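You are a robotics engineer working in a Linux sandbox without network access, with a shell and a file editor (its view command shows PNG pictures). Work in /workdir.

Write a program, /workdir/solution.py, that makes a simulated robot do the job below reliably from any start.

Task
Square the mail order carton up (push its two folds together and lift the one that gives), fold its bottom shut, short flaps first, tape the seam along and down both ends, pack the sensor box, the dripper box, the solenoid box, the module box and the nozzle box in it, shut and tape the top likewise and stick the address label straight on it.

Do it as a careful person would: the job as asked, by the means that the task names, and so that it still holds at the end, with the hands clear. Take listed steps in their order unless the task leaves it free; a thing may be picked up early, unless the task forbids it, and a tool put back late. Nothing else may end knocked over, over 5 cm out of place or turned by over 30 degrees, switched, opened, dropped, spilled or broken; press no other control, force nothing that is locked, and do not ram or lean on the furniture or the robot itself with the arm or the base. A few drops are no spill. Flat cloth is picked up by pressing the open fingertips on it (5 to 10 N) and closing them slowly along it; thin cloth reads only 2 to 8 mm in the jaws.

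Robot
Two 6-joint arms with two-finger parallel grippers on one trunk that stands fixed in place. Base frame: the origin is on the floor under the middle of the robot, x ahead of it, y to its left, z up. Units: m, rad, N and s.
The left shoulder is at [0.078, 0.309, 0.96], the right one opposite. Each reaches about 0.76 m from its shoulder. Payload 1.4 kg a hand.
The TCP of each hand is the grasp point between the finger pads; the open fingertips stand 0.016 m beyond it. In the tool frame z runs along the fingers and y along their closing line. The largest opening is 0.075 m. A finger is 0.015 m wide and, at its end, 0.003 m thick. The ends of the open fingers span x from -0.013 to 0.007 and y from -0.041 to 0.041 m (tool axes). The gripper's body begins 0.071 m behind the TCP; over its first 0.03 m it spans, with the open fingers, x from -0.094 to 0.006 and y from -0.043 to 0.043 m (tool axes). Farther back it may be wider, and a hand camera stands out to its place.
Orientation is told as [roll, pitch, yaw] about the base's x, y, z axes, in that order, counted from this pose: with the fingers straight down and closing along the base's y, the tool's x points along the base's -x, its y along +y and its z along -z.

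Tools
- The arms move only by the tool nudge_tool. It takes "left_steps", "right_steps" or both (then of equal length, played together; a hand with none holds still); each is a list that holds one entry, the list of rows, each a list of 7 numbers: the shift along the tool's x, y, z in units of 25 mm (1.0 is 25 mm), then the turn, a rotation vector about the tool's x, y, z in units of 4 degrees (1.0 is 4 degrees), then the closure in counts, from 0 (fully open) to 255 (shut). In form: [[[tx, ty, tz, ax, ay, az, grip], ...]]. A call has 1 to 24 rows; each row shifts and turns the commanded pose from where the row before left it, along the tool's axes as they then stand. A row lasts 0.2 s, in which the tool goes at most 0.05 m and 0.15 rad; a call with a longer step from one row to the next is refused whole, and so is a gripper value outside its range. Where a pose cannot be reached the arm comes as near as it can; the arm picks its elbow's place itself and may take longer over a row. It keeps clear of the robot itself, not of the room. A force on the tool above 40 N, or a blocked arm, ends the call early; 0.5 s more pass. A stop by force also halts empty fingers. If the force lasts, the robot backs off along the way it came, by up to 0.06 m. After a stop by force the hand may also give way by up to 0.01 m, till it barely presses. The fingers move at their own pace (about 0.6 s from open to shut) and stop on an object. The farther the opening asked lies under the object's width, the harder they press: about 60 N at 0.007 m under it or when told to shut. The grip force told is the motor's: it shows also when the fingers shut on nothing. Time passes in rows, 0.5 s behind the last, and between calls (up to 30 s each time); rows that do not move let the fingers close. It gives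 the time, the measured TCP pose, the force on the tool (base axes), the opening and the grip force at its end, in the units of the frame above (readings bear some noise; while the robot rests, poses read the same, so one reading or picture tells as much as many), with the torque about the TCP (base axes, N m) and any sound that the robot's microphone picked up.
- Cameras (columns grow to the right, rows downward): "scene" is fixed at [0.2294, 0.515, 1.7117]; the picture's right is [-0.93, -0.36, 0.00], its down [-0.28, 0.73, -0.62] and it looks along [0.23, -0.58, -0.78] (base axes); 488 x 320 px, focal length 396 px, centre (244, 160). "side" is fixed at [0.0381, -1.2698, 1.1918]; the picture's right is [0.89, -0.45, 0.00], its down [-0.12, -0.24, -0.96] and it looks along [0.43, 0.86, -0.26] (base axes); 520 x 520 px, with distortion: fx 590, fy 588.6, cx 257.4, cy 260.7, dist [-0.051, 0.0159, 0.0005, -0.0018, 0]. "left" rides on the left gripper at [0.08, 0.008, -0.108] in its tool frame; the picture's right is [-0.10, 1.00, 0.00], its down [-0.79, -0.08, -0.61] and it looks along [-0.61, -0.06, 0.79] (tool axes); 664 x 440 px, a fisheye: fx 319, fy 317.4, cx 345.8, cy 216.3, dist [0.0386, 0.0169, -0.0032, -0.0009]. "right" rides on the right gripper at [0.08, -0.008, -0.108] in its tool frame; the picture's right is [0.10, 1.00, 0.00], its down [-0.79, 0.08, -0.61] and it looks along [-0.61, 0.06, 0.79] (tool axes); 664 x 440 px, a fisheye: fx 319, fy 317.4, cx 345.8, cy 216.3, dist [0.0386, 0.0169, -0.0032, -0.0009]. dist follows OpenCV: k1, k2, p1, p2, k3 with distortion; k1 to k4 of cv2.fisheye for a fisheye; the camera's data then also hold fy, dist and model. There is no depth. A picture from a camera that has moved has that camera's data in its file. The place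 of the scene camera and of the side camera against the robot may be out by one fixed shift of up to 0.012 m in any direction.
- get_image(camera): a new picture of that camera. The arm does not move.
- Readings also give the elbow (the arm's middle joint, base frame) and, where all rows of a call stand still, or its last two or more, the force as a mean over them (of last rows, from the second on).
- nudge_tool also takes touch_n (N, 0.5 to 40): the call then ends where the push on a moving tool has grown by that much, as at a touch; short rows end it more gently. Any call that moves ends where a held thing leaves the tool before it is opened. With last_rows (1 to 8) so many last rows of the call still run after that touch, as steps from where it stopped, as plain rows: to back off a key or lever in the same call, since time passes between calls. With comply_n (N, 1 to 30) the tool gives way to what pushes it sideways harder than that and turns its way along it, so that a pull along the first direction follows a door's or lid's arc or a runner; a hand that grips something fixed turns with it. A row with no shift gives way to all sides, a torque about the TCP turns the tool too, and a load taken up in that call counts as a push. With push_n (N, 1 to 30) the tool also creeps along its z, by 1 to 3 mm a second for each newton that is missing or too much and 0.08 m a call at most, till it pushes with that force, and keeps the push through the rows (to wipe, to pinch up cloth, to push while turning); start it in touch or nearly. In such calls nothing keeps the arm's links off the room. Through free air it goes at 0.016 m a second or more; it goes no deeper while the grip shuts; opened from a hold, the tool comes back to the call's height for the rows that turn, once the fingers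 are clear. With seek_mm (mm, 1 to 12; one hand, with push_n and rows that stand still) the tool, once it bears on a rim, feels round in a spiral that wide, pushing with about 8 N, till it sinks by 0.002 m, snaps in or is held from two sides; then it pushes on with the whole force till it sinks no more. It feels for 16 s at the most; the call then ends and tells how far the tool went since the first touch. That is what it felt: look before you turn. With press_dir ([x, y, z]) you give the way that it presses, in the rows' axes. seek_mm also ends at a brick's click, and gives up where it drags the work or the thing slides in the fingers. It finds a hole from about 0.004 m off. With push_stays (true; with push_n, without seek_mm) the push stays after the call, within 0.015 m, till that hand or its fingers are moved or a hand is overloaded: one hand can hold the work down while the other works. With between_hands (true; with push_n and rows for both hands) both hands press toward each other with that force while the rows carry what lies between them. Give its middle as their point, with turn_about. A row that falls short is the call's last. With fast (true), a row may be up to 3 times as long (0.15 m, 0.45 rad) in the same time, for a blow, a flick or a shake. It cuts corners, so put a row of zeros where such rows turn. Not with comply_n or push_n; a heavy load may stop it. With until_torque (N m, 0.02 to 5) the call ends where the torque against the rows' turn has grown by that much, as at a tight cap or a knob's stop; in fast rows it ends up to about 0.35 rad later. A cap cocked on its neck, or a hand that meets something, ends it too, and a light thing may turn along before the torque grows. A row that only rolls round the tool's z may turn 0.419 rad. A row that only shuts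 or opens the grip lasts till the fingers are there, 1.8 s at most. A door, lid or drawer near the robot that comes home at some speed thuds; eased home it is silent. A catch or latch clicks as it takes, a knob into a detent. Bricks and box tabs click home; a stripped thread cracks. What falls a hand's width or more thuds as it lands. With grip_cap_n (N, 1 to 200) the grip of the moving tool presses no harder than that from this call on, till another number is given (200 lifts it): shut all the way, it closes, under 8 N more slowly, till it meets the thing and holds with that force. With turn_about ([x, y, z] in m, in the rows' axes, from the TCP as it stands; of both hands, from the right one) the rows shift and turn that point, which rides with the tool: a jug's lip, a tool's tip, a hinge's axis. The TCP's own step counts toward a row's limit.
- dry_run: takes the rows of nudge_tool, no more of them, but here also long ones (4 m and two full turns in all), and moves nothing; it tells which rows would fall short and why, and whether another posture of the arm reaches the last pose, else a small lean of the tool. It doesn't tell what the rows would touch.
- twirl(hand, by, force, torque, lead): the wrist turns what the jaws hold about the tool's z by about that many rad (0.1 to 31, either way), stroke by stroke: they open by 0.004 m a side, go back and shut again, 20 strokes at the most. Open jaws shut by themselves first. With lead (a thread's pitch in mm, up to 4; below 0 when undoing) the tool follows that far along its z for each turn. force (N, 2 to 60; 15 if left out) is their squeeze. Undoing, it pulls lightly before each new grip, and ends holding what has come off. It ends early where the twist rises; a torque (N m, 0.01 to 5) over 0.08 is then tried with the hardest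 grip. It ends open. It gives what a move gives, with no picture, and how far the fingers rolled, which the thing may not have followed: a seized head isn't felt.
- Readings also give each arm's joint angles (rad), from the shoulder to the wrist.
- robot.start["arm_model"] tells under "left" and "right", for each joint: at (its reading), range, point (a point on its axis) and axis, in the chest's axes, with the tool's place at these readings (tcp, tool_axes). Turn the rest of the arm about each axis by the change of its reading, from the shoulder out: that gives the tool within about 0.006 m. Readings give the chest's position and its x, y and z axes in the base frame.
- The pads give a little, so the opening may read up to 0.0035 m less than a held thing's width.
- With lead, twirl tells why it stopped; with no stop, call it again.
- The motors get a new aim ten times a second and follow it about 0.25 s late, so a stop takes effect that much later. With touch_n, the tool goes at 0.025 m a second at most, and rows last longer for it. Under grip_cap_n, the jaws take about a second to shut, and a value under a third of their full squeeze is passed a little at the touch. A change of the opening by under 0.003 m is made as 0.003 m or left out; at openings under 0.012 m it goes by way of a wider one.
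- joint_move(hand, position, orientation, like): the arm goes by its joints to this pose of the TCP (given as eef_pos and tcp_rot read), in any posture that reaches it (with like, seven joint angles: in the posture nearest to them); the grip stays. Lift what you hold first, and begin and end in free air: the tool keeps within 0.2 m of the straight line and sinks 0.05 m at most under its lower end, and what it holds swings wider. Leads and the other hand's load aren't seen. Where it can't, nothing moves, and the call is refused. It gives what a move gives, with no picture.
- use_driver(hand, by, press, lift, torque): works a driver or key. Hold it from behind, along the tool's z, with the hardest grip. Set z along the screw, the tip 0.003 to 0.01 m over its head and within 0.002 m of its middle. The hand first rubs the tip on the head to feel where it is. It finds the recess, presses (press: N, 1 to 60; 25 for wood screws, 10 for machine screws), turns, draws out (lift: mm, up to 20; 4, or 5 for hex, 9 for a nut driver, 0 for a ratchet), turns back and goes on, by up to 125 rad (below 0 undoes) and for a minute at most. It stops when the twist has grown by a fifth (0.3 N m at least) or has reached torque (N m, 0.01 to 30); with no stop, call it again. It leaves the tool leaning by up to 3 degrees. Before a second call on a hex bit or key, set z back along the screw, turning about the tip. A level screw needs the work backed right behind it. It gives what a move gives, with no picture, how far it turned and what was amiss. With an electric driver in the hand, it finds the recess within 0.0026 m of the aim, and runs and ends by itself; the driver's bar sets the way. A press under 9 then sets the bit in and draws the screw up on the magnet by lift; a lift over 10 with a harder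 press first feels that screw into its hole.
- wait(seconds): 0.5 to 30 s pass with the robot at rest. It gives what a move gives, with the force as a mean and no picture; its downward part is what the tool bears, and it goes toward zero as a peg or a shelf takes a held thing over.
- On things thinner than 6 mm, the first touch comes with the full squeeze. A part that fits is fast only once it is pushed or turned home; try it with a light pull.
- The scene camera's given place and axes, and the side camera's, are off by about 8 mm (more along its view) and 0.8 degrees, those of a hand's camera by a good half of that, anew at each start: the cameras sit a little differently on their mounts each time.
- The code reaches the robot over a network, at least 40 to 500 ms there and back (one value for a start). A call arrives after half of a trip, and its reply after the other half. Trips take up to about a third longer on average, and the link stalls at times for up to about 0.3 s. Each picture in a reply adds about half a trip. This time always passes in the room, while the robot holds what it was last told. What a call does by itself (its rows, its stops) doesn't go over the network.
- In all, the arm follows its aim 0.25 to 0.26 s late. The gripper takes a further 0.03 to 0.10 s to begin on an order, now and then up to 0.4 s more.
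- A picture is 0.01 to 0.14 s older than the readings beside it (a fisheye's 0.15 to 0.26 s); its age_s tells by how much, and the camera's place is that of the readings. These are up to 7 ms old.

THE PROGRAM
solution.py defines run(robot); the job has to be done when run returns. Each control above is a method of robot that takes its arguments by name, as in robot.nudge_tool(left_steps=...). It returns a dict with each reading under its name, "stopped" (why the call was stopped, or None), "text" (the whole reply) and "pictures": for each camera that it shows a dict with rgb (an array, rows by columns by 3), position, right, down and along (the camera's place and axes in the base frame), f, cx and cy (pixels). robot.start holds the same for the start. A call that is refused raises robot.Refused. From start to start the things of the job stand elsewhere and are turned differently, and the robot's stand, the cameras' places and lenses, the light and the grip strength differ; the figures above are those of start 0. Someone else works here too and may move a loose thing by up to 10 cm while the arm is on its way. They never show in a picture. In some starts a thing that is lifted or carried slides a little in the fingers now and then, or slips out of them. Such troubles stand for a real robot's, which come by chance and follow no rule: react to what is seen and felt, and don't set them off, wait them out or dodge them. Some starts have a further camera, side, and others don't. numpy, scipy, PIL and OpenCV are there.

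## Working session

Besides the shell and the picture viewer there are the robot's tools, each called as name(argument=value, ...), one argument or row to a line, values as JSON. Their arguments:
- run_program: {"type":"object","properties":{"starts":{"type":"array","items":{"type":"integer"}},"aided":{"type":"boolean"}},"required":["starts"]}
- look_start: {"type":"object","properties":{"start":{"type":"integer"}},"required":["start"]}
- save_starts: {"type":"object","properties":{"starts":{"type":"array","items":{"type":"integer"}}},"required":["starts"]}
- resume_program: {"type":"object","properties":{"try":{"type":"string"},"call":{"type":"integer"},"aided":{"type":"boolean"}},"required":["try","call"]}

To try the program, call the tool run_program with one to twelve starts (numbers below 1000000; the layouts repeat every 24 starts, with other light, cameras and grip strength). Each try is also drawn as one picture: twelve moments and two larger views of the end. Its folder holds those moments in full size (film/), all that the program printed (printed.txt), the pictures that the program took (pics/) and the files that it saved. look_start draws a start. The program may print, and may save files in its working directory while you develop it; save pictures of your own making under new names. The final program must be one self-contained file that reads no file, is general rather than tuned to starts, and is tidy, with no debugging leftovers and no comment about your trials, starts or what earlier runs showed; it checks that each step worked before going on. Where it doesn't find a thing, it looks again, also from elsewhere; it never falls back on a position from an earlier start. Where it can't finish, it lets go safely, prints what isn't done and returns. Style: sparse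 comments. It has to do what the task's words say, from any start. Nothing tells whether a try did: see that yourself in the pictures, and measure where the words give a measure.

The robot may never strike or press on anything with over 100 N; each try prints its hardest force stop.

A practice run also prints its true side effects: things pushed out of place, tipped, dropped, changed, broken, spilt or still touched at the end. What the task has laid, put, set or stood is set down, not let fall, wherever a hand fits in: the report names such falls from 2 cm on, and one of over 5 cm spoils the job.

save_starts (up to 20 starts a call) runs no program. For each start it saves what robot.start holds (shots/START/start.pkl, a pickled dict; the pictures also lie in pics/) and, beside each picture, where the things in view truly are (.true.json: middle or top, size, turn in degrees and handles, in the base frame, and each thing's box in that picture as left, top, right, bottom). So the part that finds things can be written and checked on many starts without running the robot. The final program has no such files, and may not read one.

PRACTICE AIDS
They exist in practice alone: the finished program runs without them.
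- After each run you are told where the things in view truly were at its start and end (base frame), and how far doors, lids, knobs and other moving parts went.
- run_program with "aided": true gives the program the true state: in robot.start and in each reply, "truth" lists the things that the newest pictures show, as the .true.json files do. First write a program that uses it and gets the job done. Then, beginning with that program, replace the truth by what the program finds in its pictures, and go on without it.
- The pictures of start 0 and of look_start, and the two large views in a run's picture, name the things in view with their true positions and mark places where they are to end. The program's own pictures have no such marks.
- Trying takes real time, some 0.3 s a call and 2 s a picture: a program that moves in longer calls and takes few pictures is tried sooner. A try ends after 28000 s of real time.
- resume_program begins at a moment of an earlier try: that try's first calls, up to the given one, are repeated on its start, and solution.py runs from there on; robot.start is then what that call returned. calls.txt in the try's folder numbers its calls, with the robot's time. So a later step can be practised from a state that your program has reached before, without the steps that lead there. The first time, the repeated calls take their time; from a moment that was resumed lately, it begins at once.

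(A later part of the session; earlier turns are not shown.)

run_program(
  starts=[0,1,2,3,4,5,6,7,8,9,10,11],
  aided=true,
)

```text
start 0: the program ran to its end; ended at 124 s after 76 calls; force stops 0; side effects: none; picture: runs/062_start0/film.png
truly, at the start (base frame, m): mail order carton middle [0.53, -0.195, 0.742], turned -90.0 degrees; sensor box middle [0.725, -0.097, 0.76], turned -152.0 degrees; mail order carton inside top [0.485, -0.195, 0.828], turned -90.0 degrees; dripper box middle [0.408, 0.034, 0.757], turned 169.0 degrees; solenoid box middle [0.668, 0.163, 0.76], turned 23.0 degrees; module box middle [0.424, 0.176, 0.756], turned -95.0 degrees; nozzle box middle [0.62, -0.018, 0.755], turned 13.0 degrees; address label middle [0.705, 0.045, 0.815], turned -90.0 degrees; mail order carton front bottom flap middle [0.436, -0.195, 0.742], turned to 0.0 degrees (shut 90.0, open 0.0); mail order carton left bottom flap middle [0.44, -0.16, 0.749], turned to 0.0 degrees (shut 90.0, open 0.0); mail order carton back bottom flap middle [0.436, -0.365, 0.752], turned to 0.0 degrees (shut 90.0, open 0.0); mail order carton left wall middle [0.53, -0.16, 0.749], turned to 2.0 degrees (shut 90.0, open 0.0); mail order carton right bottom flap middle [0.44, -0.4, 0.745], turned to -0.0 degrees (shut 90.0, open 0.0); mail order carton back wall middle [0.53, -0.365, 0.752], turned to 178.0 degrees (shut 90.0, open 0.0); mail order carton right wall middle [0.53, -0.4, 0.745], turned to 2.0 degrees (shut 90.0, open 0.0); mail order carton left top flap middle [0.62, -0.16, 0.749], turned to 0.0 degrees (shut 90.0, open 0.0)
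truly, at the end (base frame, m): sensor box middle [0.725, -0.097, 0.76], turned -152.0 degrees; mail order carton inside top [0.485, -0.195, 0.828], turned -90.0 degrees; dripper box middle [0.408, 0.034, 0.757], turned 169.0 degrees; solenoid box middle [0.668, 0.163, 0.76], turned 23.0 degrees; module box middle [0.424, 0.176, 0.756], turned -95.0 degrees; nozzle box middle [0.62, -0.018, 0.755], turned 13.0 degrees; address label middle [0.705, 0.045, 0.815], turned -90.0 degrees; mail order carton back wall middle [0.53, -0.365, 0.752], turned to 178.0 degrees (shut 90.0, open 0.0); mail order carton back top flap middle [0.624, -0.365, 0.752], turned to 0.0 degrees (shut 90.0, open 0.0); mail order carton right wall middle [0.53, -0.4, 0.745], turned to 2.0 degrees (shut 90.0, open 0.0); mail order carton right top flap middle [0.62, -0.4, 0.745], turned to -0.0 degrees (shut 90.0, open 0.0); mail order carton back bottom flap middle [0.436, -0.365, 0.752], turned to 0.0 degrees (shut 90.0, open 0.0); mail order carton right bottom flap middle [0.44, -0.4, 0.745], turned to -0.0 degrees (shut 90.0, open 0.0); mail order carton front top flap middle [0.624, -0.195, 0.742], turned to 0.0 degrees (shut 90.0, open 0.0); mail order carton left wall middle [0.53, -0.16, 0.749], turned to 2.0 degrees (shut 90.0, open 0.0); mail order carton left top flap middle [0.62, -0.16, 0.749], turned to 0.0 degrees (shut 90.0, open 0.0)
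truly, parts that move: mail order carton front bottom flap turns from 90 (shut) to 0 (open) degrees: 0 at the start, 0 to 0 on the way, 0 at the end; mail order carton left bottom flap turns from 90 (shut) to 0 (open) degrees: 0 at the start, 0 to 0 on the way, 0 at the end; mail order carton back bottom flap turns from 90 (shut) to 0 (open) degrees: 0 at the start, 0 to 0 on the way, 0 at the end; mail order carton left wall turns from 90 (shut) to 0 (open) degrees: 2 at the start, 2 to 2 on the way, 2 at the end; mail order carton right bottom flap turns from 90 (shut) to 0 (open) degrees: -0 at the start, -0 to -0 on the way, -0 at the end; mail order carton back wall turns from 90 (shut) to 0 (open) degrees: 178 at the start, 178 to 178 on the way, 178 at the end; mail order carton right wall turns from 90 (shut) to 0 (open) degrees: 2 at the start, 2 to 2 on the way, 2 at the end; mail order carton left top flap turns from 90 (shut) to 0 (open) degrees: 0 at the start, 0 to 0 on the way, 0 at the end
first flat 0.9655172413793104
rms 0.90 t 108
checkpoint cal call 65

start 1: the program crashed; ended at 72 s after 42 calls; force stops 0; side effects: none; picture: runs/062_start1/film.png
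truly, at the start (base frame, m): mail order carton middle [0.48, -0.203, 0.742], turned -85.0 degrees; sensor box middle [0.508, 0.08, 0.76], turned 154.0 degrees; mail order carton inside top [0.435, -0.207, 0.828], turned -85.0 degrees; dripper box middle [0.369, 0.018, 0.757], turned 35.0 degrees; solenoid box middle [0.466, -0.02, 0.76], turned -9.0 degrees; module box middle [0.463, 0.249, 0.756], turned 141.0 degrees; nozzle box middle [0.623, 0.074, 0.755], turned 87.0 degrees; address label middle [0.678, -0.041, 0.815], turned -84.0 degrees; mail order carton left bottom flap middle [0.387, -0.175, 0.749], turned to 0.0 degrees (shut 90.0, open 0.0); mail order carton front bottom flap middle [0.386, -0.211, 0.742], turned to 0.0 degrees (shut 90.0, open 0.0); mail order carton back bottom flap middle [0.4, -0.38, 0.752], turned to 0.0 degrees (shut 90.0, open 0.0); mail order carton left wall middle [0.477, -0.168, 0.749], turned to 2.0 degrees (shut 90.0, open 0.0); mail order carton right bottom flap middle [0.406, -0.415, 0.745], turned to -0.0 degrees (shut 90.0, open 0.0); mail order carton back wall middle [0.493, -0.373, 0.752], turned to 178.0 degrees (shut 90.0, open 0.0); mail order carton right wall middle [0.496, -0.408, 0.745], turned to 2.0 degrees (shut 90.0, open 0.0); mail order carton left top flap middle [0.567, -0.161, 0.749], turned to 0.0 degrees (shut 90.0, open 0.0)
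truly, at the end (base frame, m): sensor box middle [0.508, 0.08, 0.76], turned 154.0 degrees; mail order carton inside top [0.435, -0.207, 0.828], turned -85.0 degrees; dripper box middle [0.369, 0.018, 0.757], turned 35.0 degrees; solenoid box middle [0.466, -0.02, 0.76], turned -9.0 degrees; module box middle [0.463, 0.249, 0.756], turned 141.0 degrees; nozzle box middle [0.623, 0.074, 0.755], turned 87.0 degrees; address label middle [0.678, -0.041, 0.815], turned -84.0 degrees; mail order carton back bottom flap middle [0.4, -0.38, 0.752], turned to 0.0 degrees (shut 90.0, open 0.0); mail order carton right bottom flap middle [0.406, -0.415, 0.745], turned to -0.0 degrees (shut 90.0, open 0.0); mail order carton front bottom flap middle [0.386, -0.211, 0.742], turned to 0.0 degrees (shut 90.0, open 0.0); mail order carton left bottom flap middle [0.387, -0.175, 0.749], turned to 0.0 degrees (shut 90.0, open 0.0); mail order carton back wall middle [0.493, -0.373, 0.752], turned to 178.0 degrees (shut 90.0, open 0.0); mail order carton right wall middle [0.496, -0.408, 0.745], turned to 2.0 degrees (shut 90.0, open 0.0); mail order carton left wall middle [0.477, -0.168, 0.749], turned to 2.0 degrees (shut 90.0, open 0.0)
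truly, parts that move: mail order carton left bottom flap turns from 90 (shut) to 0 (open) degrees: 0 at the start, 0 to 0 on the way, 0 at the end; mail order carton front bottom flap turns from 90 (shut) to 0 (open) degrees: 0 at the start, 0 to 0 on the way, 0 at the end; mail order carton back bottom flap turns from 90 (shut) to 0 (open) degrees: 0 at the start, 0 to 0 on the way, 0 at the end; mail order carton left wall turns from 90 (shut) to 0 (open) degrees: 2 at the start, 2 to 2 on the way, 2 at the end; mail order carton right bottom flap turns from 90 (shut) to 0 (open) degrees: -0 at the start, -0 to -0 on the way, -0 at the end; mail order carton back wall turns from 90 (shut) to 0 (open) degrees: 178 at the start, 178 to 178 on the way, 178 at the end; mail order carton right wall turns from 90 (shut) to 0 (open) degrees: 2 at the start, 2 to 2 on the way, 2 at the end; mail order carton left top flap turns from 90 (shut) to 0 (open) degrees: 0 at the start, 0 to 0 on the way, 0 at the end
first flat 0.9636363636363636
stopped: None ["right hand out of reach, approached as far as the arm can: row 13 (row 13: the arm would meet the robot's body; short by 0.005 m and 0.105 rad)"]
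Traceback (most recent call last):
  File "solution.py", line 2024, in run
    b.tag='cal'; t=time.process_time(); b.calibrate(); r=b.last_fit
                                        ~~~~~~~~~~~^^
  File "solution.py", line 1067, in calibrate
    watched = [self.watch_flat(arm) for arm in self.arms]
               ~~~~~~~~~~~~~~~^^^^^
  File "solution.py", line 1022, in watch_flat
    self.reach(arm, T, 0.075, hold=2)
    ~~~~~~~~~~^^^^^^^^^^^^^^^^^^^^^^^
  File "solution.py", line 947, in reach
    return self.go(arm, T, self.everything(without), gap, hold=hold)
           ~~~~~~~^^^^^^^^^^^^^^^^^^^^^^^^^^^^^^^^^^^^^^^^^^^^^^^^^^
  File "solution.py", line 873, in go
    return self.play({arm: np.array([np.interp(at, length, joint) for joint in path.T]).T}, hold,
           ~~~~~~~~~^^^^^^^^^^^^^^^^^^^^^^^^^^^^^^^^^^^^^^^^^^^^^^^^^^^^^^^^^^^^^^^^^^^^^^^^^^^^^
  File "solution.py", line 728, in play
    raise Failed("a move was stopped")
<run_path>.Failed: a move was stopped

start 2: the program ran to its end; ended at 136 s after 78 calls; force stops 0; side effects: none; picture: runs/062_start2/film.png
truly, at the start (base frame, m): mail order carton middle [0.502, -0.171, 0.742], turned -82.0 degrees; sensor box middle [0.518, 0.106, 0.76], turned -34.0 degrees; mail order carton inside top [0.458, -0.177, 0.828], turned -82.0 degrees; dripper box middle [0.407, 0.024, 0.757], turned 102.0 degrees; solenoid box middle [0.608, 0.254, 0.76], turned -133.0 degrees; module box middle [0.487, 0.246, 0.756], turned -49.0 degrees; nozzle box middle [0.711, -0.067, 0.755], turned 90.0 degrees; address label middle [0.7, 0.104, 0.815], turned -76.0 degrees; mail order carton left bottom flap middle [0.408, -0.148, 0.749], turned to 0.0 degrees (shut 90.0, open 0.0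); mail order carton front bottom flap middle [0.409, -0.183, 0.742], turned to 0.0 degrees (shut 90.0, open 0.0); mail order carton left wall middle [0.497, -0.136, 0.749], turned to 2.0 degrees (shut 90.0, open 0.0); mail order carton back bottom flap middle [0.431, -0.352, 0.752], turned to 0.0 degrees (shut 90.0, open 0.0); mail order carton right bottom flap middle [0.44, -0.386, 0.745], turned to -0.0 degrees (shut 90.0, open 0.0); mail order carton back wall middle [0.524, -0.339, 0.752], turned to 178.0 degrees (shut 90.0, open 0.0); mail order carton left top flap middle [0.586, -0.124, 0.749], turned to 0.0 degrees (shut 90.0, open 0.0); mail order carton right wall middle [0.529, -0.374, 0.745], turned to 2.0 degrees (shut 90.0, open 0.0)
truly, at the end (base frame, m): mail order carton middle [0.502, -0.171, 0.742], turned -82.0 degrees; sensor box middle [0.518, 0.106, 0.76], turned -34.0 degrees; mail order carton inside top [0.458, -0.177, 0.828], turned -82.0 degrees; dripper box middle [0.407, 0.024, 0.757], turned 102.0 degrees; solenoid box middle [0.608, 0.254, 0.76], turned -133.0 degrees; module box middle [0.487, 0.246, 0.756], turned -49.0 degrees; nozzle box middle [0.711, -0.067, 0.755], turned 90.0 degrees; address label middle [0.7, 0.104, 0.815], turned -76.0 degrees; mail order carton back wall middle [0.524, -0.339, 0.752], turned to 178.0 degrees (shut 90.0, open 0.0); mail order carton back top flap middle [0.617, -0.327, 0.752], turned to 0.0 degrees (shut 90.0, open 0.0); mail order carton right wall middle [0.529, -0.374, 0.745], turned to 2.0 degrees (shut 90.0, open 0.0); mail order carton right top flap middle [0.618, -0.362, 0.745], turned to -0.0 degrees (shut 90.0, open 0.0); mail order carton back bottom flap middle [0.431,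 -0.352, 0.752], turned to 0.0 degrees (shut 90.0, open 0.0); mail order carton right bottom flap middle [0.44, -0.386, 0.745], turned to -0.0 degrees (shut 90.0, open 0.0); mail order carton front top flap middle [0.595, -0.159, 0.742], turned to 0.0 degrees (shut 90.0, open 0.0); red tape gun middle [0.567, -0.532, 0.769], turned 0.0 degrees
truly, parts that move: mail order carton left bottom flap turns from 90 (shut) to 0 (open) degrees: 0 at the start, 0 to 0 on the way, 0 at the end; mail order carton front bottom flap turns from 90 (shut) to 0 (open) degrees: 0 at the start, 0 to 0 on the way, 0 at the end; mail order carton left wall turns from 90 (shut) to 0 (open) degrees: 2 at the start, 2 to 2 on the way, 2 at the end; mail order carton back bottom flap turns from 90 (shut) to 0 (open) degrees: 0 at the start, 0 to 0 on the way, 0 at the end; mail order carton right bottom flap turns from 90 (shut) to 0 (open) degrees: -0 at the start, -0 to -0 on the way, -0 at the end; mail order carton back wall turns from 90 (shut) to 0 (open) degrees: 178 at the start, 178 to 178 on the way, 178 at the end; mail order carton left top flap turns from 90 (shut) to 0 (open) degrees: 0 at the start, 0 to 0 on the way, 0 at the end; mail order carton right wall turns from 90 (shut) to 0 (open) degrees: 2 at the start, 2 to 2 on the way, 2 at the end
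first flat 0.9642857142857143
rms 0.76 t 120
checkpoint cal call 67

start 3: the program ran to its end; ended at 132 s after 77 calls; force stops 0; side effects: none; picture: runs/062_start3/film.png
truly, at the start (base frame, m): mail order carton middle [0.53, -0.245, 0.742], turned -90.0 degrees; sensor box middle [0.587, 0.0, 0.76], turned -88.0 degrees; mail order carton inside top [0.485, -0.245, 0.828], turned -90.0 degrees; dripper box middle [0.639, 0.126, 0.757], turned -41.0 degrees; solenoid box middle [0.43, 0.147, 0.76], turned -106.0 degrees; module box middle [0.412, -0.013, 0.756], turned 79.0 degrees; nozzle box middle [0.539, 0.147, 0.755], turned 47.0 degrees; address label middle [0.705, -0.005, 0.815], turned -90.0 degrees; mail order carton left bottom flap middle [0.44, -0.21, 0.749], turned to 0.0 degrees (shut 90.0, open 0.0); mail order carton front bottom flap middle [0.436, -0.245, 0.742], turned to 0.0 degrees (shut 90.0, open 0.0); mail order carton left wall middle [0.53, -0.21, 0.749], turned to 2.0 degrees (shut 90.0, open 0.0); mail order carton back bottom flap middle [0.436, -0.415, 0.752], turned to 0.0 degrees (shut 90.0, open 0.0); mail order carton left top flap middle [0.62, -0.21, 0.749], turned to 0.0 degrees (shut 90.0, open 0.0); mail order carton right bottom flap middle [0.44, -0.45, 0.745], turned to -0.0 degrees (shut 90.0, open 0.0); mail order carton front top flap middle [0.624, -0.245, 0.742], turned to 0.0 degrees (shut 90.0, open 0.0); mail order carton back wall middle [0.53, -0.415, 0.752], turned to 178.0 degrees (shut 90.0, open 0.0)
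truly, at the end (base frame, m): sensor box middle [0.587, 0.0, 0.76], turned -88.0 degrees; mail order carton inside top [0.485, -0.245, 0.828], turned -90.0 degrees; dripper box middle [0.639, 0.126, 0.757], turned -41.0 degrees; solenoid box middle [0.43, 0.147, 0.76], turned -106.0 degrees; module box middle [0.412, -0.013, 0.756], turned 79.0 degrees; nozzle box middle [0.539, 0.147, 0.755], turned 47.0 degrees; address label middle [0.705, -0.005, 0.815], turned -90.0 degrees; mail order carton back wall middle [0.53, -0.415, 0.752], turned to 178.0 degrees (shut 90.0, open 0.0); mail order carton back top flap middle [0.624, -0.415, 0.752], turned to 0.0 degrees (shut 90.0, open 0.0); mail order carton front top flap middle [0.624, -0.245, 0.742], turned to 0.0 degrees (shut 90.0, open 0.0); mail order carton right top flap middle [0.62, -0.45, 0.745], turned to -0.0 degrees (shut 90.0, open 0.0); mail order carton right wall middle [0.53, -0.45, 0.745], turned to 2.0 degrees (shut 90.0, open 0.0); mail order carton left top flap middle [0.62, -0.21, 0.749], turned to 0.0 degrees (shut 90.0, open 0.0); mail order carton left wall middle [0.53, -0.21, 0.749], turned to 2.0 degrees (shut 90.0, open 0.0); mail order carton back bottom flap middle [0.436, -0.415, 0.752], turned to 0.0 degrees (shut 90.0, open 0.0); mail order carton front bottom flap middle [0.436, -0.245, 0.742], turned to 0.0 degrees (shut 90.0, open 0.0)
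truly, parts that move: mail order carton left bottom flap turns from 90 (shut) to 0 (open) degrees: 0 at the start, 0 to 0 on the way, 0 at the end; mail order carton front bottom flap turns from 90 (shut) to 0 (open) degrees: 0 at the start, 0 to 0 on the way, 0 at the end; mail order carton left wall turns from 90 (shut) to 0 (open) degrees: 2 at the start, 2 to 2 on the way, 2 at the end; mail order carton back bottom flap turns from 90 (shut) to 0 (open) degrees: 0 at the start, 0 to 0 on the way, 0 at the end; mail order carton left top flap turns from 90 (shut) to 0 (open) degrees: 0 at the start, 0 to 0 on the way, 0 at the end; mail order carton right bottom flap turns from 90 (shut) to 0 (open) degrees: -0 at the start, -0 to -0 on the way, -0 at the end; mail order carton front top flap turns from 90 (shut) to 0 (open) degrees: 0 at the start, 0 to 0 on the way, 0 at the end; mail order carton back wall turns from 90 (shut) to 0 (open) degrees: 178 at the start, 178 to 178 on the way, 178 at the end
first flat 0.9653179190751445
rms 0.82 t 116
checkpoint cal call 66

start 4: the program crashed; ended at 105 s after 54 calls; force stops 0; side effects: none; picture: runs/062_start4/film.png
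truly, at the start (base frame, m): mail order carton middle [0.46, -0.242, 0.742], turned -72.0 degrees; sensor box middle [0.558, -0.025, 0.76], turned 76.0 degrees; mail order carton inside top [0.418, -0.255, 0.828], turned -72.0 degrees; dripper box middle [0.46, 0.0, 0.757], turned -95.0 degrees; solenoid box middle [0.425, 0.097, 0.76], turned -121.0 degrees; module box middle [0.407, 0.188, 0.756], turned -84.0 degrees; nozzle box middle [0.659, 0.097, 0.755], turned 88.0 degrees; address label middle [0.752, -0.027, 0.815], turned -86.0 degrees; mail order carton left bottom flap middle [0.364, -0.236, 0.749], turned to 0.0 degrees (shut 90.0, open 0.0); mail order carton front bottom flap middle [0.371, -0.27, 0.742], turned to 0.0 degrees (shut 90.0, open 0.0); mail order carton left wall middle [0.45, -0.208, 0.749], turned to 2.0 degrees (shut 90.0, open 0.0); mail order carton left top flap middle [0.535, -0.181, 0.749], turned to 0.0 degrees (shut 90.0, open 0.0); mail order carton back bottom flap middle [0.423, -0.432, 0.752], turned to 0.0 degrees (shut 90.0, open 0.0); mail order carton front top flap middle [0.55, -0.213, 0.742], turned to 0.0 degrees (shut 90.0, open 0.0); mail order carton back wall middle [0.512, -0.403, 0.752], turned to 178.0 degrees (shut 90.0, open 0.0); mail order carton right bottom flap middle [0.437, -0.464, 0.745], turned to -0.0 degrees (shut 90.0, open 0.0)
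truly, at the end (base frame, m): mail order carton middle [0.46, -0.242, 0.742], turned -72.0 degrees; sensor box middle [0.558, -0.025, 0.76], turned 76.0 degrees; mail order carton inside top [0.418, -0.255, 0.828], turned -72.0 degrees; dripper box middle [0.46, 0.0, 0.757], turned -95.0 degrees; solenoid box middle [0.425, 0.097, 0.76], turned -121.0 degrees; module box middle [0.407, 0.188, 0.756], turned -84.0 degrees; nozzle box middle [0.659, 0.097, 0.755], turned 88.0 degrees; address label middle [0.752, -0.027, 0.815], turned -86.0 degrees; mail order carton left bottom flap middle [0.364, -0.236, 0.749], turned to 0.0 degrees (shut 90.0, open 0.0); mail order carton front bottom flap middle [0.371, -0.27, 0.742], turned to 0.0 degrees (shut 90.0, open 0.0); mail order carton back bottom flap middle [0.423, -0.432, 0.752], turned to 0.0 degrees (shut 90.0, open 0.0); mail order carton left wall middle [0.45, -0.208, 0.749], turned to 2.0 degrees (shut 90.0, open 0.0); mail order carton right bottom flap middle [0.437, -0.464, 0.745], turned to -0.0 degrees (shut 90.0, open 0.0); mail order carton back wall middle [0.512, -0.403, 0.752], turned to 178.0 degrees (shut 90.0, open 0.0); mail order carton right wall middle [0.523, -0.437, 0.745], turned to 2.0 degrees (shut 90.0, open 0.0); mail order carton left top flap middle [0.535, -0.181, 0.749], turned to 0.0 degrees (shut 90.0, open 0.0)
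truly, parts that move: mail order carton left bottom flap turns from 90 (shut) to 0 (open) degrees: 0 at the start, 0 to 0 on the way, 0 at the end; mail order carton front bottom flap turns from 90 (shut) to 0 (open) degrees: 0 at the start, 0 to 0 on the way, 0 at the end; mail order carton left wall turns from 90 (shut) to 0 (open) degrees: 2 at the start, 2 to 2 on the way, 2 at the end; mail order carton left top flap turns from 90 (shut) to 0 (open) degrees: 0 at the start, 0 to 0 on the way, 0 at the end; mail order carton back bottom flap turns from 90 (shut) to 0 (open) degrees: 0 at the start, 0 to 0 on the way, 0 at the end; mail order carton front top flap turns from 90 (shut) to 0 (open) degrees: 0 at the start, 0 to 0 on the way, 0 at the end; mail order carton back wall turns from 90 (shut) to 0 (open) degrees: 178 at the start, 178 to 178 on the way, 178 at the end; mail order carton right bottom flap turns from 90 (shut) to 0 (open) degrees: -0 at the start, -0 to -0 on the way, -0 at the end
first flat 0.896774193548387
stopped: None ["right hand out of reach, approached as far as the arm can: row 10 (row 10: the arm would meet the robot's body; short by 0.003 m and 0.105 rad)"]
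Traceback (most recent call last):
  File "solution.py", line 2024, in run
    b.tag='cal'; t=time.process_time(); b.calibrate(); r=b.last_fit
                                        ~~~~~~~~~~~^^
  File "solution.py", line 1067, in calibrate
    watched = [self.watch_flat(arm) for arm in self.arms]
               ~~~~~~~~~~~~~~~^^^^^
  File "solution.py", line 1022, in watch_flat
    self.reach(arm, T, 0.075, hold=2)
    ~~~~~~~~~~^^^^^^^^^^^^^^^^^^^^^^^
  File "solution.py", line 947, in reach
    return self.go(arm, T, self.everything(without), gap, hold=hold)
           ~~~~~~~^^^^^^^^^^^^^^^^^^^^^^^^^^^^^^^^^^^^^^^^^^^^^^^^^^
  File "solution.py", line 873, in go
    return self.play({arm: np.array([np.interp(at, length, joint) for joint in path.T]).T}, hold,
           ~~~~~~~~~^^^^^^^^^^^^^^^^^^^^^^^^^^^^^^^^^^^^^^^^^^^^^^^^^^^^^^^^^^^^^^^^^^^^^^^^^^^^^
  File "solution.py", line 728, in play
    raise Failed("a move was stopped")
<run_path>.Failed: a move was stopped

start 5: the program ran to its end; ended at 132 s after 78 calls; force stops 0; side effects: none; picture: runs/062_start5/film.png
truly, at the start (base frame, m): sensor box middle [0.582, 0.032, 0.76], turned 86.0 degrees; mail order carton inside top [0.484, -0.199, 0.828], turned -101.0 degrees; dripper box middle [0.383, -0.021, 0.757], turned -74.0 degrees; solenoid box middle [0.511, 0.118, 0.76], turned -178.0 degrees; module box middle [0.408, 0.111, 0.756], turned 179.0 degrees; nozzle box middle [0.39, 0.219, 0.755], turned -162.0 degrees; address label middle [0.668, 0.022, 0.815], turned -83.0 degrees; mail order carton front bottom flap middle [0.436, -0.19, 0.742], turned to 0.0 degrees (shut 90.0, open 0.0); mail order carton left bottom flap middle [0.447, -0.156, 0.749],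 turned to 0.0 degrees (shut 90.0, open 0.0); mail order carton back bottom flap middle [0.403, -0.356, 0.752], turned to 0.0 degrees (shut 90.0, open 0.0); mail order carton right bottom flap middle [0.4, -0.392, 0.745], turned to -0.0 degrees (shut 90.0, open 0.0); mail order carton left wall middle [0.535, -0.174, 0.749], turned to 2.0 degrees (shut 90.0, open 0.0); mail order carton back wall middle [0.495, -0.375, 0.752], turned to 178.0 degrees (shut 90.0, open 0.0); mail order carton right wall middle [0.488, -0.409, 0.745], turned to 2.0 degrees (shut 90.0, open 0.0); mail order carton left top flap middle [0.623, -0.191, 0.749], turned to 0.0 degrees (shut 90.0, open 0.0); mail order carton front top flap middle [0.62, -0.226, 0.742], turned to 0.0 degrees (shut 90.0, open 0.0)
truly, at the end (base frame, m): mail order carton middle [0.528, -0.208, 0.742], turned -101.0 degrees; sensor box middle [0.582, 0.032, 0.76], turned 86.0 degrees; mail order carton inside top [0.484, -0.199, 0.828], turned -101.0 degrees; dripper box middle [0.383, -0.021, 0.757], turned -74.0 degrees; solenoid box middle [0.511, 0.118, 0.76], turned -178.0 degrees; module box middle [0.408, 0.111, 0.756], turned 179.0 degrees; nozzle box middle [0.39, 0.219, 0.755], turned -162.0 degrees; address label middle [0.668, 0.022, 0.815], turned -83.0 degrees; mail order carton left wall middle [0.535, -0.174, 0.749], turned to 2.0 degrees (shut 90.0, open 0.0); mail order carton left bottom flap middle [0.447, -0.156, 0.749], turned to 0.0 degrees (shut 90.0, open 0.0); mail order carton front bottom flap middle [0.436, -0.19, 0.742], turned to 0.0 degrees (shut 90.0, open 0.0); mail order carton left top flap middle [0.623, -0.191, 0.749], turned to 0.0 degrees (shut 90.0, open 0.0); mail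 order carton front top flap middle [0.62, -0.226, 0.742], turned to 0.0 degrees (shut 90.0, open 0.0); mail order carton back wall middle [0.495, -0.375, 0.752], turned to 178.0 degrees (shut 90.0, open 0.0); mail order carton back bottom flap middle [0.403, -0.356, 0.752], turned to 0.0 degrees (shut 90.0, open 0.0); mail order carton back top flap middle [0.587, -0.393, 0.752], turned to 0.0 degrees (shut 90.0, open 0.0)
truly, parts that move: mail order carton front bottom flap turns from 90 (shut) to 0 (open) degrees: 0 at the start, 0 to 0 on the way, 0 at the end; mail order carton left bottom flap turns from 90 (shut) to 0 (open) degrees: 0 at the start, 0 to 0 on the way, 0 at the end; mail order carton back bottom flap turns from 90 (shut) to 0 (open) degrees: 0 at the start, 0 to 0 on the way, 0 at the end; mail order carton right bottom flap turns from 90 (shut) to 0 (open) degrees: -0 at the start, -0 to -0 on the way, -0 at the end; mail order carton left wall turns from 90 (shut) to 0 (open) degrees: 2 at the start, 2 to 2 on the way, 2 at the end; mail order carton back wall turns from 90 (shut) to 0 (open) degrees: 178 at the start, 178 to 178 on the way, 178 at the end; mail order carton right wall turns from 90 (shut) to 0 (open) degrees: 2 at the start, 2 to 2 on the way, 2 at the end; mail order carton left top flap turns from 90 (shut) to 0 (open) degrees: 0 at the start, 0 to 0 on the way, 0 at the end
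first flat 0.9649122807017544
rms 0.93 t 117
checkpoint cal call 67

start 6: the program ran to its end; ended at 140 s after 76 calls; force stops 0; side effects: none; picture: runs/062_start6/film.png
truly, at the start (base frame, m): mail order carton middle [0.461, -0.129, 0.742], turned -59.0 degrees; sensor box middle [0.58, 0.258, 0.76], turned 21.0 degrees; mail order carton inside top [0.423, -0.151, 0.828], turned -59.0 degrees; dripper box middle [0.492, 0.107, 0.757], turned -104.0 degrees; solenoid box middle [0.452, 0.204, 0.76], turned 73.0 degrees; module box middle [0.399, 0.083, 0.756], turned -86.0 degrees; nozzle box middle [0.454, 0.322, 0.755], turned 147.0 degrees; address label middle [0.686, 0.12, 0.815], turned -107.0 degrees; mail order carton left bottom flap middle [0.366, -0.144, 0.749], turned to 0.0 degrees (shut 90.0, open 0.0); mail order carton front bottom flap middle [0.381, -0.176, 0.742], turned to 0.0 degrees (shut 90.0, open 0.0); mail order carton left wall middle [0.443, -0.098, 0.749], turned to 2.0 degrees (shut 90.0, open 0.0); mail order carton left top flap middle [0.521, -0.053, 0.749], turned to 0.0 degrees (shut 90.0, open 0.0); mail order carton front top flap middle [0.542, -0.081, 0.742], turned to 0.0 degrees (shut 90.0, open 0.0); mail order carton back bottom flap middle [0.467, -0.323, 0.752], turned to 0.0 degrees (shut 90.0, open 0.0); mail order carton back wall middle [0.548, -0.275, 0.752], turned to 178.0 degrees (shut 90.0, open 0.0); mail order carton right bottom flap middle [0.488, -0.351, 0.745], turned to -0.0 degrees (shut 90.0, open 0.0)
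truly, at the end (base frame, m): mail order carton middle [0.461, -0.129, 0.742], turned -59.0 degrees; sensor box middle [0.58, 0.258, 0.76], turned 21.0 degrees; mail order carton inside top [0.423, -0.151, 0.828], turned -59.0 degrees; dripper box middle [0.492, 0.107, 0.757], turned -104.0 degrees; solenoid box middle [0.452, 0.204, 0.76], turned 73.0 degrees; module box middle [0.399, 0.083, 0.756], turned -86.0 degrees; nozzle box middle [0.454, 0.322, 0.755], turned 147.0 degrees; address label middle [0.686, 0.12, 0.815], turned -107.0 degrees; mail order carton back wall middle [0.548, -0.275, 0.752], turned to 178.0 degrees (shut 90.0, open 0.0); mail order carton back bottom flap middle [0.467, -0.323, 0.752], turned to 0.0 degrees (shut 90.0, open 0.0); mail order carton right wall middle [0.566, -0.305, 0.745], turned to 2.0 degrees (shut 90.0, open 0.0); mail order carton right bottom flap middle [0.488, -0.351, 0.745], turned to -0.0 degrees (shut 90.0, open 0.0); mail order carton back top flap middle [0.629, -0.227, 0.752], turned to 0.0 degrees (shut 90.0, open 0.0); mail order carton right top flap middle [0.643, -0.259, 0.745], turned to -0.0 degrees (shut 90.0, open 0.0); red tape gun middle [0.581, -0.513, 0.769], turned 25.0 degrees; mail order carton front bottom flap middle [0.381, -0.176, 0.742], turned to 0.0 degrees (shut 90.0, open 0.0)
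truly, parts that move: mail order carton left bottom flap turns from 90 (shut) to 0 (open) degrees: 0 at the start, 0 to 0 on the way, 0 at the end; mail order carton front bottom flap turns from 90 (shut) to 0 (open) degrees: 0 at the start, 0 to 0 on the way, 0 at the end; mail order carton left wall turns from 90 (shut) to 0 (open) degrees: 2 at the start, 2 to 2 on the way, 2 at the end; mail order carton left top flap turns from 90 (shut) to 0 (open) degrees: 0 at the start, 0 to 0 on the way, 0 at the end; mail order carton front top flap turns from 90 (shut) to 0 (open) degrees: 0 at the start, 0 to 0 on the way, 0 at the end; mail order carton back bottom flap turns from 90 (shut) to 0 (open) degrees: 0 at the start, 0 to 0 on the way, 0 at the end; mail order carton back wall turns from 90 (shut) to 0 (open) degrees: 178 at the start, 178 to 178 on the way, 178 at the end; mail order carton right bottom flap turns from 90 (shut) to 0 (open) degrees: -0 at the start, -0 to -0 on the way, -0 at the end
first flat 0.9588235294117647
rms 0.78 t 124
checkpoint cal call 65

start 7: the program crashed; ended at 103 s after 50 calls; force stops 0; side effects: none; picture: runs/062_start7/film.png
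truly, at the start (base frame, m): mail order carton middle [0.402, -0.117, 0.742], turned -75.0 degrees; sensor box middle [0.495, 0.292, 0.76], turned -174.0 degrees; mail order carton inside top [0.359, -0.129, 0.828], turned -75.0 degrees; dripper box middle [0.507, 0.105, 0.757], turned -145.0 degrees; solenoid box middle [0.408, 0.159, 0.76], turned -130.0 degrees; module box middle [0.315, 0.149, 0.756], turned 112.0 degrees; nozzle box middle [0.379, 0.294, 0.755], turned -18.0 degrees; address label middle [0.611, 0.147, 0.815], turned -79.0 degrees; mail order carton left bottom flap middle [0.306, -0.107, 0.749], turned to 0.0 degrees (shut 90.0, open 0.0); mail order carton left wall middle [0.393, -0.083, 0.749], turned to 2.0 degrees (shut 90.0, open 0.0); mail order carton front bottom flap middle [0.312, -0.142, 0.742], turned to 0.0 degrees (shut 90.0, open 0.0); mail order carton left top flap middle [0.48, -0.059, 0.749], turned to 0.0 degrees (shut 90.0, open 0.0); mail order carton front top flap middle [0.493, -0.092, 0.742], turned to 0.0 degrees (shut 90.0, open 0.0); mail order carton back bottom flap middle [0.357, -0.306, 0.752], turned to 0.0 degrees (shut 90.0, open 0.0); mail order carton back wall middle [0.447, -0.281, 0.752], turned to 178.0 degrees (shut 90.0, open 0.0); mail order carton right bottom flap middle [0.37, -0.338, 0.745], turned to -0.0 degrees (shut 90.0, open 0.0)
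truly, at the end (base frame, m): sensor box middle [0.495, 0.292, 0.76], turned -174.0 degrees; mail order carton inside top [0.359, -0.129, 0.828], turned -75.0 degrees; dripper box middle [0.507, 0.105, 0.757], turned -145.0 degrees; solenoid box middle [0.408, 0.159, 0.76], turned -130.0 degrees; module box middle [0.315, 0.149, 0.756], turned 112.0 degrees; nozzle box middle [0.379, 0.294, 0.755], turned -18.0 degrees; address label middle [0.611, 0.147, 0.815], turned -79.0 degrees; mail order carton back bottom flap middle [0.357, -0.306, 0.752], turned to 0.0 degrees (shut 90.0, open 0.0); mail order carton right bottom flap middle [0.37, -0.338, 0.745], turned to -0.0 degrees (shut 90.0, open 0.0); mail order carton front bottom flap middle [0.312, -0.142, 0.742], turned to 0.0 degrees (shut 90.0, open 0.0); mail order carton left bottom flap middle [0.306, -0.107, 0.749], turned to 0.0 degrees (shut 90.0, open 0.0); mail order carton back wall middle [0.447, -0.281, 0.752], turned to 178.0 degrees (shut 90.0, open 0.0); mail order carton right wall middle [0.457, -0.315, 0.745], turned to 2.0 degrees (shut 90.0, open 0.0); mail order carton left wall middle [0.393, -0.083, 0.749], turned to 2.0 degrees (shut 90.0, open 0.0); mail order carton back top flap middle [0.538, -0.256, 0.752], turned to 0.0 degrees (shut 90.0, open 0.0); mail order carton right top flap middle [0.543, -0.291, 0.745], turned to -0.0 degrees (shut 90.0, open 0.0)
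truly, parts that move: mail order carton left bottom flap turns from 90 (shut) to 0 (open) degrees: 0 at the start, 0 to 0 on the way, 0 at the end; mail order carton left wall turns from 90 (shut) to 0 (open) degrees: 2 at the start, 2 to 2 on the way, 2 at the end; mail order carton front bottom flap turns from 90 (shut) to 0 (open) degrees: 0 at the start, 0 to 0 on the way, 0 at the end; mail order carton left top flap turns from 90 (shut) to 0 (open) degrees: 0 at the start, 0 to 0 on the way, 0 at the end; mail order carton front top flap turns from 90 (shut) to 0 (open) degrees: 0 at the start, 0 to 0 on the way, 0 at the end; mail order carton back bottom flap turns from 90 (shut) to 0 (open) degrees: 0 at the start, 0 to 0 on the way, 0 at the end; mail order carton back wall turns from 90 (shut) to 0 (open) degrees: 178 at the start, 178 to 178 on the way, 178 at the end; mail order carton right bottom flap turns from 90 (shut) to 0 (open) degrees: -0 at the start, -0 to -0 on the way, -0 at the end
first flat 0.9404761904761905
stopped: None ["right hand out of reach, approached as far as the arm can: row 3 (row 3: the arm would meet the robot's body; short by 0.002 m and 0.087 rad)"]
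Traceback (most recent call last):
  File "solution.py", line 2024, in run
    b.tag='cal'; t=time.process_time(); b.calibrate(); r=b.last_fit
                                        ~~~~~~~~~~~^^
  File "solution.py", line 1067, in calibrate
    watched = [self.watch_flat(arm) for arm in self.arms]
               ~~~~~~~~~~~~~~~^^^^^
  File "solution.py", line 1022, in watch_flat
    self.reach(arm, T, 0.075, hold=2)
    ~~~~~~~~~~^^^^^^^^^^^^^^^^^^^^^^^
  File "solution.py", line 947, in reach
    return self.go(arm, T, self.everything(without), gap, hold=hold)
           ~~~~~~~^^^^^^^^^^^^^^^^^^^^^^^^^^^^^^^^^^^^^^^^^^^^^^^^^^
  File "solution.py", line 873, in go
    return self.play({arm: np.array([np.interp(at, length, joint) for joint in path.T]).T}, hold,
           ~~~~~~~~~^^^^^^^^^^^^^^^^^^^^^^^^^^^^^^^^^^^^^^^^^^^^^^^^^^^^^^^^^^^^^^^^^^^^^^^^^^^^^
  File "solution.py", line 728, in play
    raise Failed("a move was stopped")
<run_path>.Failed: a move was stopped

start 8: the program crashed; ended at 95 s after 50 calls; force stops 0; side effects: none; picture: runs/062_start8/film.png
truly, at the start (base frame, m): mail order carton middle [0.366, -0.134, 0.742], turned -80.0 degrees; sensor box middle [0.511, 0.138, 0.76], turned -112.0 degrees; mail order carton inside top [0.322, -0.142, 0.828], turned -80.0 degrees; dripper box middle [0.415, 0.063, 0.757], turned -79.0 degrees; solenoid box middle [0.32, 0.293, 0.76], turned -159.0 degrees; module box middle [0.406, 0.162, 0.756], turned 171.0 degrees; nozzle box middle [0.502, 0.236, 0.755], turned 171.0 degrees; address label middle [0.623, 0.099, 0.815], turned -93.0 degrees; mail order carton left bottom flap middle [0.271, -0.116, 0.749], turned to 0.0 degrees (shut 90.0, open 0.0); mail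 order carton left wall middle [0.359, -0.1, 0.749], turned to 2.0 degrees (shut 90.0, open 0.0); mail order carton front bottom flap middle [0.273, -0.151, 0.742], turned to 0.0 degrees (shut 90.0, open 0.0); mail order carton left top flap middle [0.448, -0.084, 0.749], turned to 0.0 degrees (shut 90.0, open 0.0); mail order carton front top flap middle [0.458, -0.118, 0.742], turned to 0.0 degrees (shut 90.0, open 0.0); mail order carton back bottom flap middle [0.304, -0.318, 0.752], turned to 0.0 degrees (shut 90.0, open 0.0); mail order carton back wall middle [0.396, -0.302, 0.752], turned to 178.0 degrees (shut 90.0, open 0.0); mail order carton right bottom flap middle [0.314, -0.352, 0.745], turned to -0.0 degrees (shut 90.0, open 0.0)
truly, at the end (base frame, m): mail order carton middle [0.366, -0.134, 0.742], turned -80.0 degrees; sensor box middle [0.511, 0.138, 0.76], turned -112.0 degrees; mail order carton inside top [0.322, -0.142, 0.828], turned -80.0 degrees; dripper box middle [0.415, 0.063, 0.757], turned -79.0 degrees; solenoid box middle [0.32, 0.293, 0.76], turned -159.0 degrees; module box middle [0.406, 0.162, 0.756], turned 171.0 degrees; nozzle box middle [0.502, 0.236, 0.755], turned 171.0 degrees; address label middle [0.623, 0.099, 0.815], turned -93.0 degrees; mail order carton back bottom flap middle [0.304, -0.318, 0.752], turned to 0.0 degrees (shut 90.0, open 0.0); mail order carton right bottom flap middle [0.314, -0.352, 0.745], turned to -0.0 degrees (shut 90.0, open 0.0); mail order carton front bottom flap middle [0.273, -0.151, 0.742], turned to 0.0 degrees (shut 90.0, open 0.0); mail order carton left bottom flap middle [0.271, -0.116, 0.749], turned to 0.0 degrees (shut 90.0, open 0.0); mail order carton back wall middle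 [0.396, -0.302, 0.752], turned to 178.0 degrees (shut 90.0, open 0.0); mail order carton right wall middle [0.402, -0.336, 0.745], turned to 2.0 degrees (shut 90.0, open 0.0); mail order carton left wall middle [0.359, -0.1, 0.749], turned to 2.0 degrees (shut 90.0, open 0.0); mail order carton back top flap middle [0.488, -0.285, 0.752], turned to 0.0 degrees (shut 90.0, open 0.0)
truly, parts that move: mail order carton left bottom flap turns from 90 (shut) to 0 (open) degrees: 0 at the start, 0 to 0 on the way, 0 at the end; mail order carton left wall turns from 90 (shut) to 0 (open) degrees: 2 at the start, 2 to 2 on the way, 2 at the end; mail order carton front bottom flap turns from 90 (shut) to 0 (open) degrees: 0 at the start, 0 to 0 on the way, 0 at the end; mail order carton left top flap turns from 90 (shut) to 0 (open) degrees: 0 at the start, 0 to 0 on the way, 0 at the end; mail order carton front top flap turns from 90 (shut) to 0 (open) degrees: 0 at the start, 0 to 0 on the way, 0 at the end; mail order carton back bottom flap turns from 90 (shut) to 0 (open) degrees: 0 at the start, 0 to 0 on the way, 0 at the end; mail order carton back wall turns from 90 (shut) to 0 (open) degrees: 178 at the start, 178 to 178 on the way, 178 at the end; mail order carton right bottom flap turns from 90 (shut) to 0 (open) degrees: -0 at the start, -0 to -0 on the way, -0 at the end
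first flat 0.9642857142857143
stopped: None ["right hand out of reach, approached as far as the arm can: row 12 (row 12: the arm would meet the robot's body; short by 0.005 m and 0.052 rad)"]
Traceback (most recent call last):
  File "solution.py", line 2024, in run
    b.tag='cal'; t=time.process_time(); b.calibrate(); r=b.last_fit
                                        ~~~~~~~~~~~^^
  File "solution.py", line 1067, in calibrate
    watched = [self.watch_flat(arm) for arm in self.arms]
               ~~~~~~~~~~~~~~~^^^^^
  File "solution.py", line 1022, in watch_flat
    self.reach(arm, T, 0.075, hold=2)
    ~~~~~~~~~~^^^^^^^^^^^^^^^^^^^^^^^
  File "solution.py", line 947, in reach
    return self.go(arm, T, self.everything(without), gap, hold=hold)
           ~~~~~~~^^^^^^^^^^^^^^^^^^^^^^^^^^^^^^^^^^^^^^^^^^^^^^^^^^
  File "solution.py", line 873, in go
    return self.play({arm: np.array([np.interp(at, length, joint) for joint in path.T]).T}, hold,
           ~~~~~~~~~^^^^^^^^^^^^^^^^^^^^^^^^^^^^^^^^^^^^^^^^^^^^^^^^^^^^^^^^^^^^^^^^^^^^^^^^^^^^^
  File "solution.py", line 727, in play
    self.sync(arm)
    ~~~~~~~~~^^^^^
  File "solution.py", line 699, in sync
    self.read(self.link.joint_move(hand=arm.hand, position=T[:3, 3].tolist(), orientation=angles.tolist()))
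              ~~~~~~~~~~~~~~~~~~~~^^^^^^^^^^^^^^^^^^^^^^^^^^^^^^^^^^^^^^^^^^^^^^^^^^^^^^^^^^^^^^^^^^^^^^^^
  File "solution.py", line 1949, in call
    r = getattr(self.robot, name)(**kw)
Refused: it found no way there; nothing moved

start 9: the program ran to its end; ended at 135 s after 77 calls; force stops 0; side effects: none; picture: runs/062_start9/film.png
truly, at the start (base frame, m): mail order carton middle [0.501, -0.16, 0.742], turned -116.0 degrees; sensor box middle [0.504, 0.069, 0.76], turned -71.0 degrees; mail order carton inside top [0.461, -0.141, 0.828], turned -116.0 degrees; dripper box middle [0.329, 0.141, 0.757], turned 96.0 degrees; solenoid box middle [0.597, 0.243, 0.76], turned -109.0 degrees; module box middle [0.413, 0.103, 0.756], turned -74.0 degrees; nozzle box middle [0.513, 0.246, 0.755], turned -175.0 degrees; address label middle [0.625, 0.104, 0.815], turned -109.0 degrees; mail order carton front bottom flap middle [0.417, -0.12, 0.742], turned to 0.0 degrees (shut 90.0, open 0.0); mail order carton left bottom flap middle [0.436, -0.09, 0.749], turned to 0.0 degrees (shut 90.0, open 0.0); mail order carton back bottom flap middle [0.343, -0.273, 0.752], turned to 0.0 degrees (shut 90.0, open 0.0); mail order carton right bottom flap middle [0.331, -0.306, 0.745], turned to -0.0 degrees (shut 90.0, open 0.0); mail order carton left wall middle [0.517, -0.129, 0.749], turned to 2.0 degrees (shut 90.0, open 0.0); mail order carton back wall middle [0.428, -0.313, 0.752], turned to 178.0 degrees (shut 90.0, open 0.0); mail order carton right wall middle [0.412, -0.345, 0.745], turned to 2.0 degrees (shut 90.0, open 0.0); mail order carton left top flap middle [0.598, -0.168, 0.749], turned to 0.0 degrees (shut 90.0, open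 0.0)
truly, at the end (base frame, m): mail order carton middle [0.501, -0.16, 0.742], turned -116.0 degrees; sensor box middle [0.504, 0.069, 0.76], turned -71.0 degrees; mail order carton inside top [0.461, -0.141, 0.828], turned -116.0 degrees; dripper box middle [0.329, 0.141, 0.757], turned 96.0 degrees; solenoid box middle [0.597, 0.243, 0.76], turned -109.0 degrees; module box middle [0.413, 0.103, 0.756], turned -74.0 degrees; nozzle box middle [0.513, 0.246, 0.755], turned -175.0 degrees; address label middle [0.625, 0.104, 0.815], turned -109.0 degrees; mail order carton left wall middle [0.517, -0.129, 0.749], turned to 2.0 degrees (shut 90.0, open 0.0); mail order carton left top flap middle [0.598, -0.168, 0.749], turned to 0.0 degrees (shut 90.0, open 0.0); mail order carton front top flap middle [0.586, -0.201, 0.742], turned to 0.0 degrees (shut 90.0, open 0.0); mail order carton left bottom flap middle [0.436, -0.09, 0.749], turned to 0.0 degrees (shut 90.0, open 0.0); mail order carton front bottom flap middle [0.417, -0.12, 0.742], turned to 0.0 degrees (shut 90.0, open 0.0); mail order carton back wall middle [0.428, -0.313, 0.752], turned to 178.0 degrees (shut 90.0, open 0.0); mail order carton back top flap middle [0.512, -0.354, 0.752], turned to 0.0 degrees (shut 90.0, open 0.0); mail order carton back bottom flap middle [0.343, -0.273, 0.752], turned to 0.0 degrees (shut 90.0, open 0.0)
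truly, parts that move: mail order carton front bottom flap turns from 90 (shut) to 0 (open) degrees: 0 at the start, 0 to 0 on the way, 0 at the end; mail order carton left bottom flap turns from 90 (shut) to 0 (open) degrees: 0 at the start, 0 to 0 on the way, 0 at the end; mail order carton back bottom flap turns from 90 (shut) to 0 (open) degrees: 0 at the start, 0 to 0 on the way, 0 at the end; mail order carton right bottom flap turns from 90 (shut) to 0 (open) degrees: -0 at the start, -0 to -0 on the way, -0 at the end; mail order carton left wall turns from 90 (shut) to 0 (open) degrees: 2 at the start, 2 to 2 on the way, 2 at the end; mail order carton back wall turns from 90 (shut) to 0 (open) degrees: 178 at the start, 178 to 178 on the way, 178 at the end; mail order carton right wall turns from 90 (shut) to 0 (open) degrees: 2 at the start, 2 to 2 on the way, 2 at the end; mail order carton left top flap turns from 90 (shut) to 0 (open) degrees: 0 at the start, 0 to 0 on the way, 0 at the end
first flat 0.946969696969697
rms 0.81 t 119
checkpoint cal call 66

start 10: the program ran to its end; ended at 136 s after 76 calls; force stops 0; side effects: none; picture: runs/062_start10/film.png
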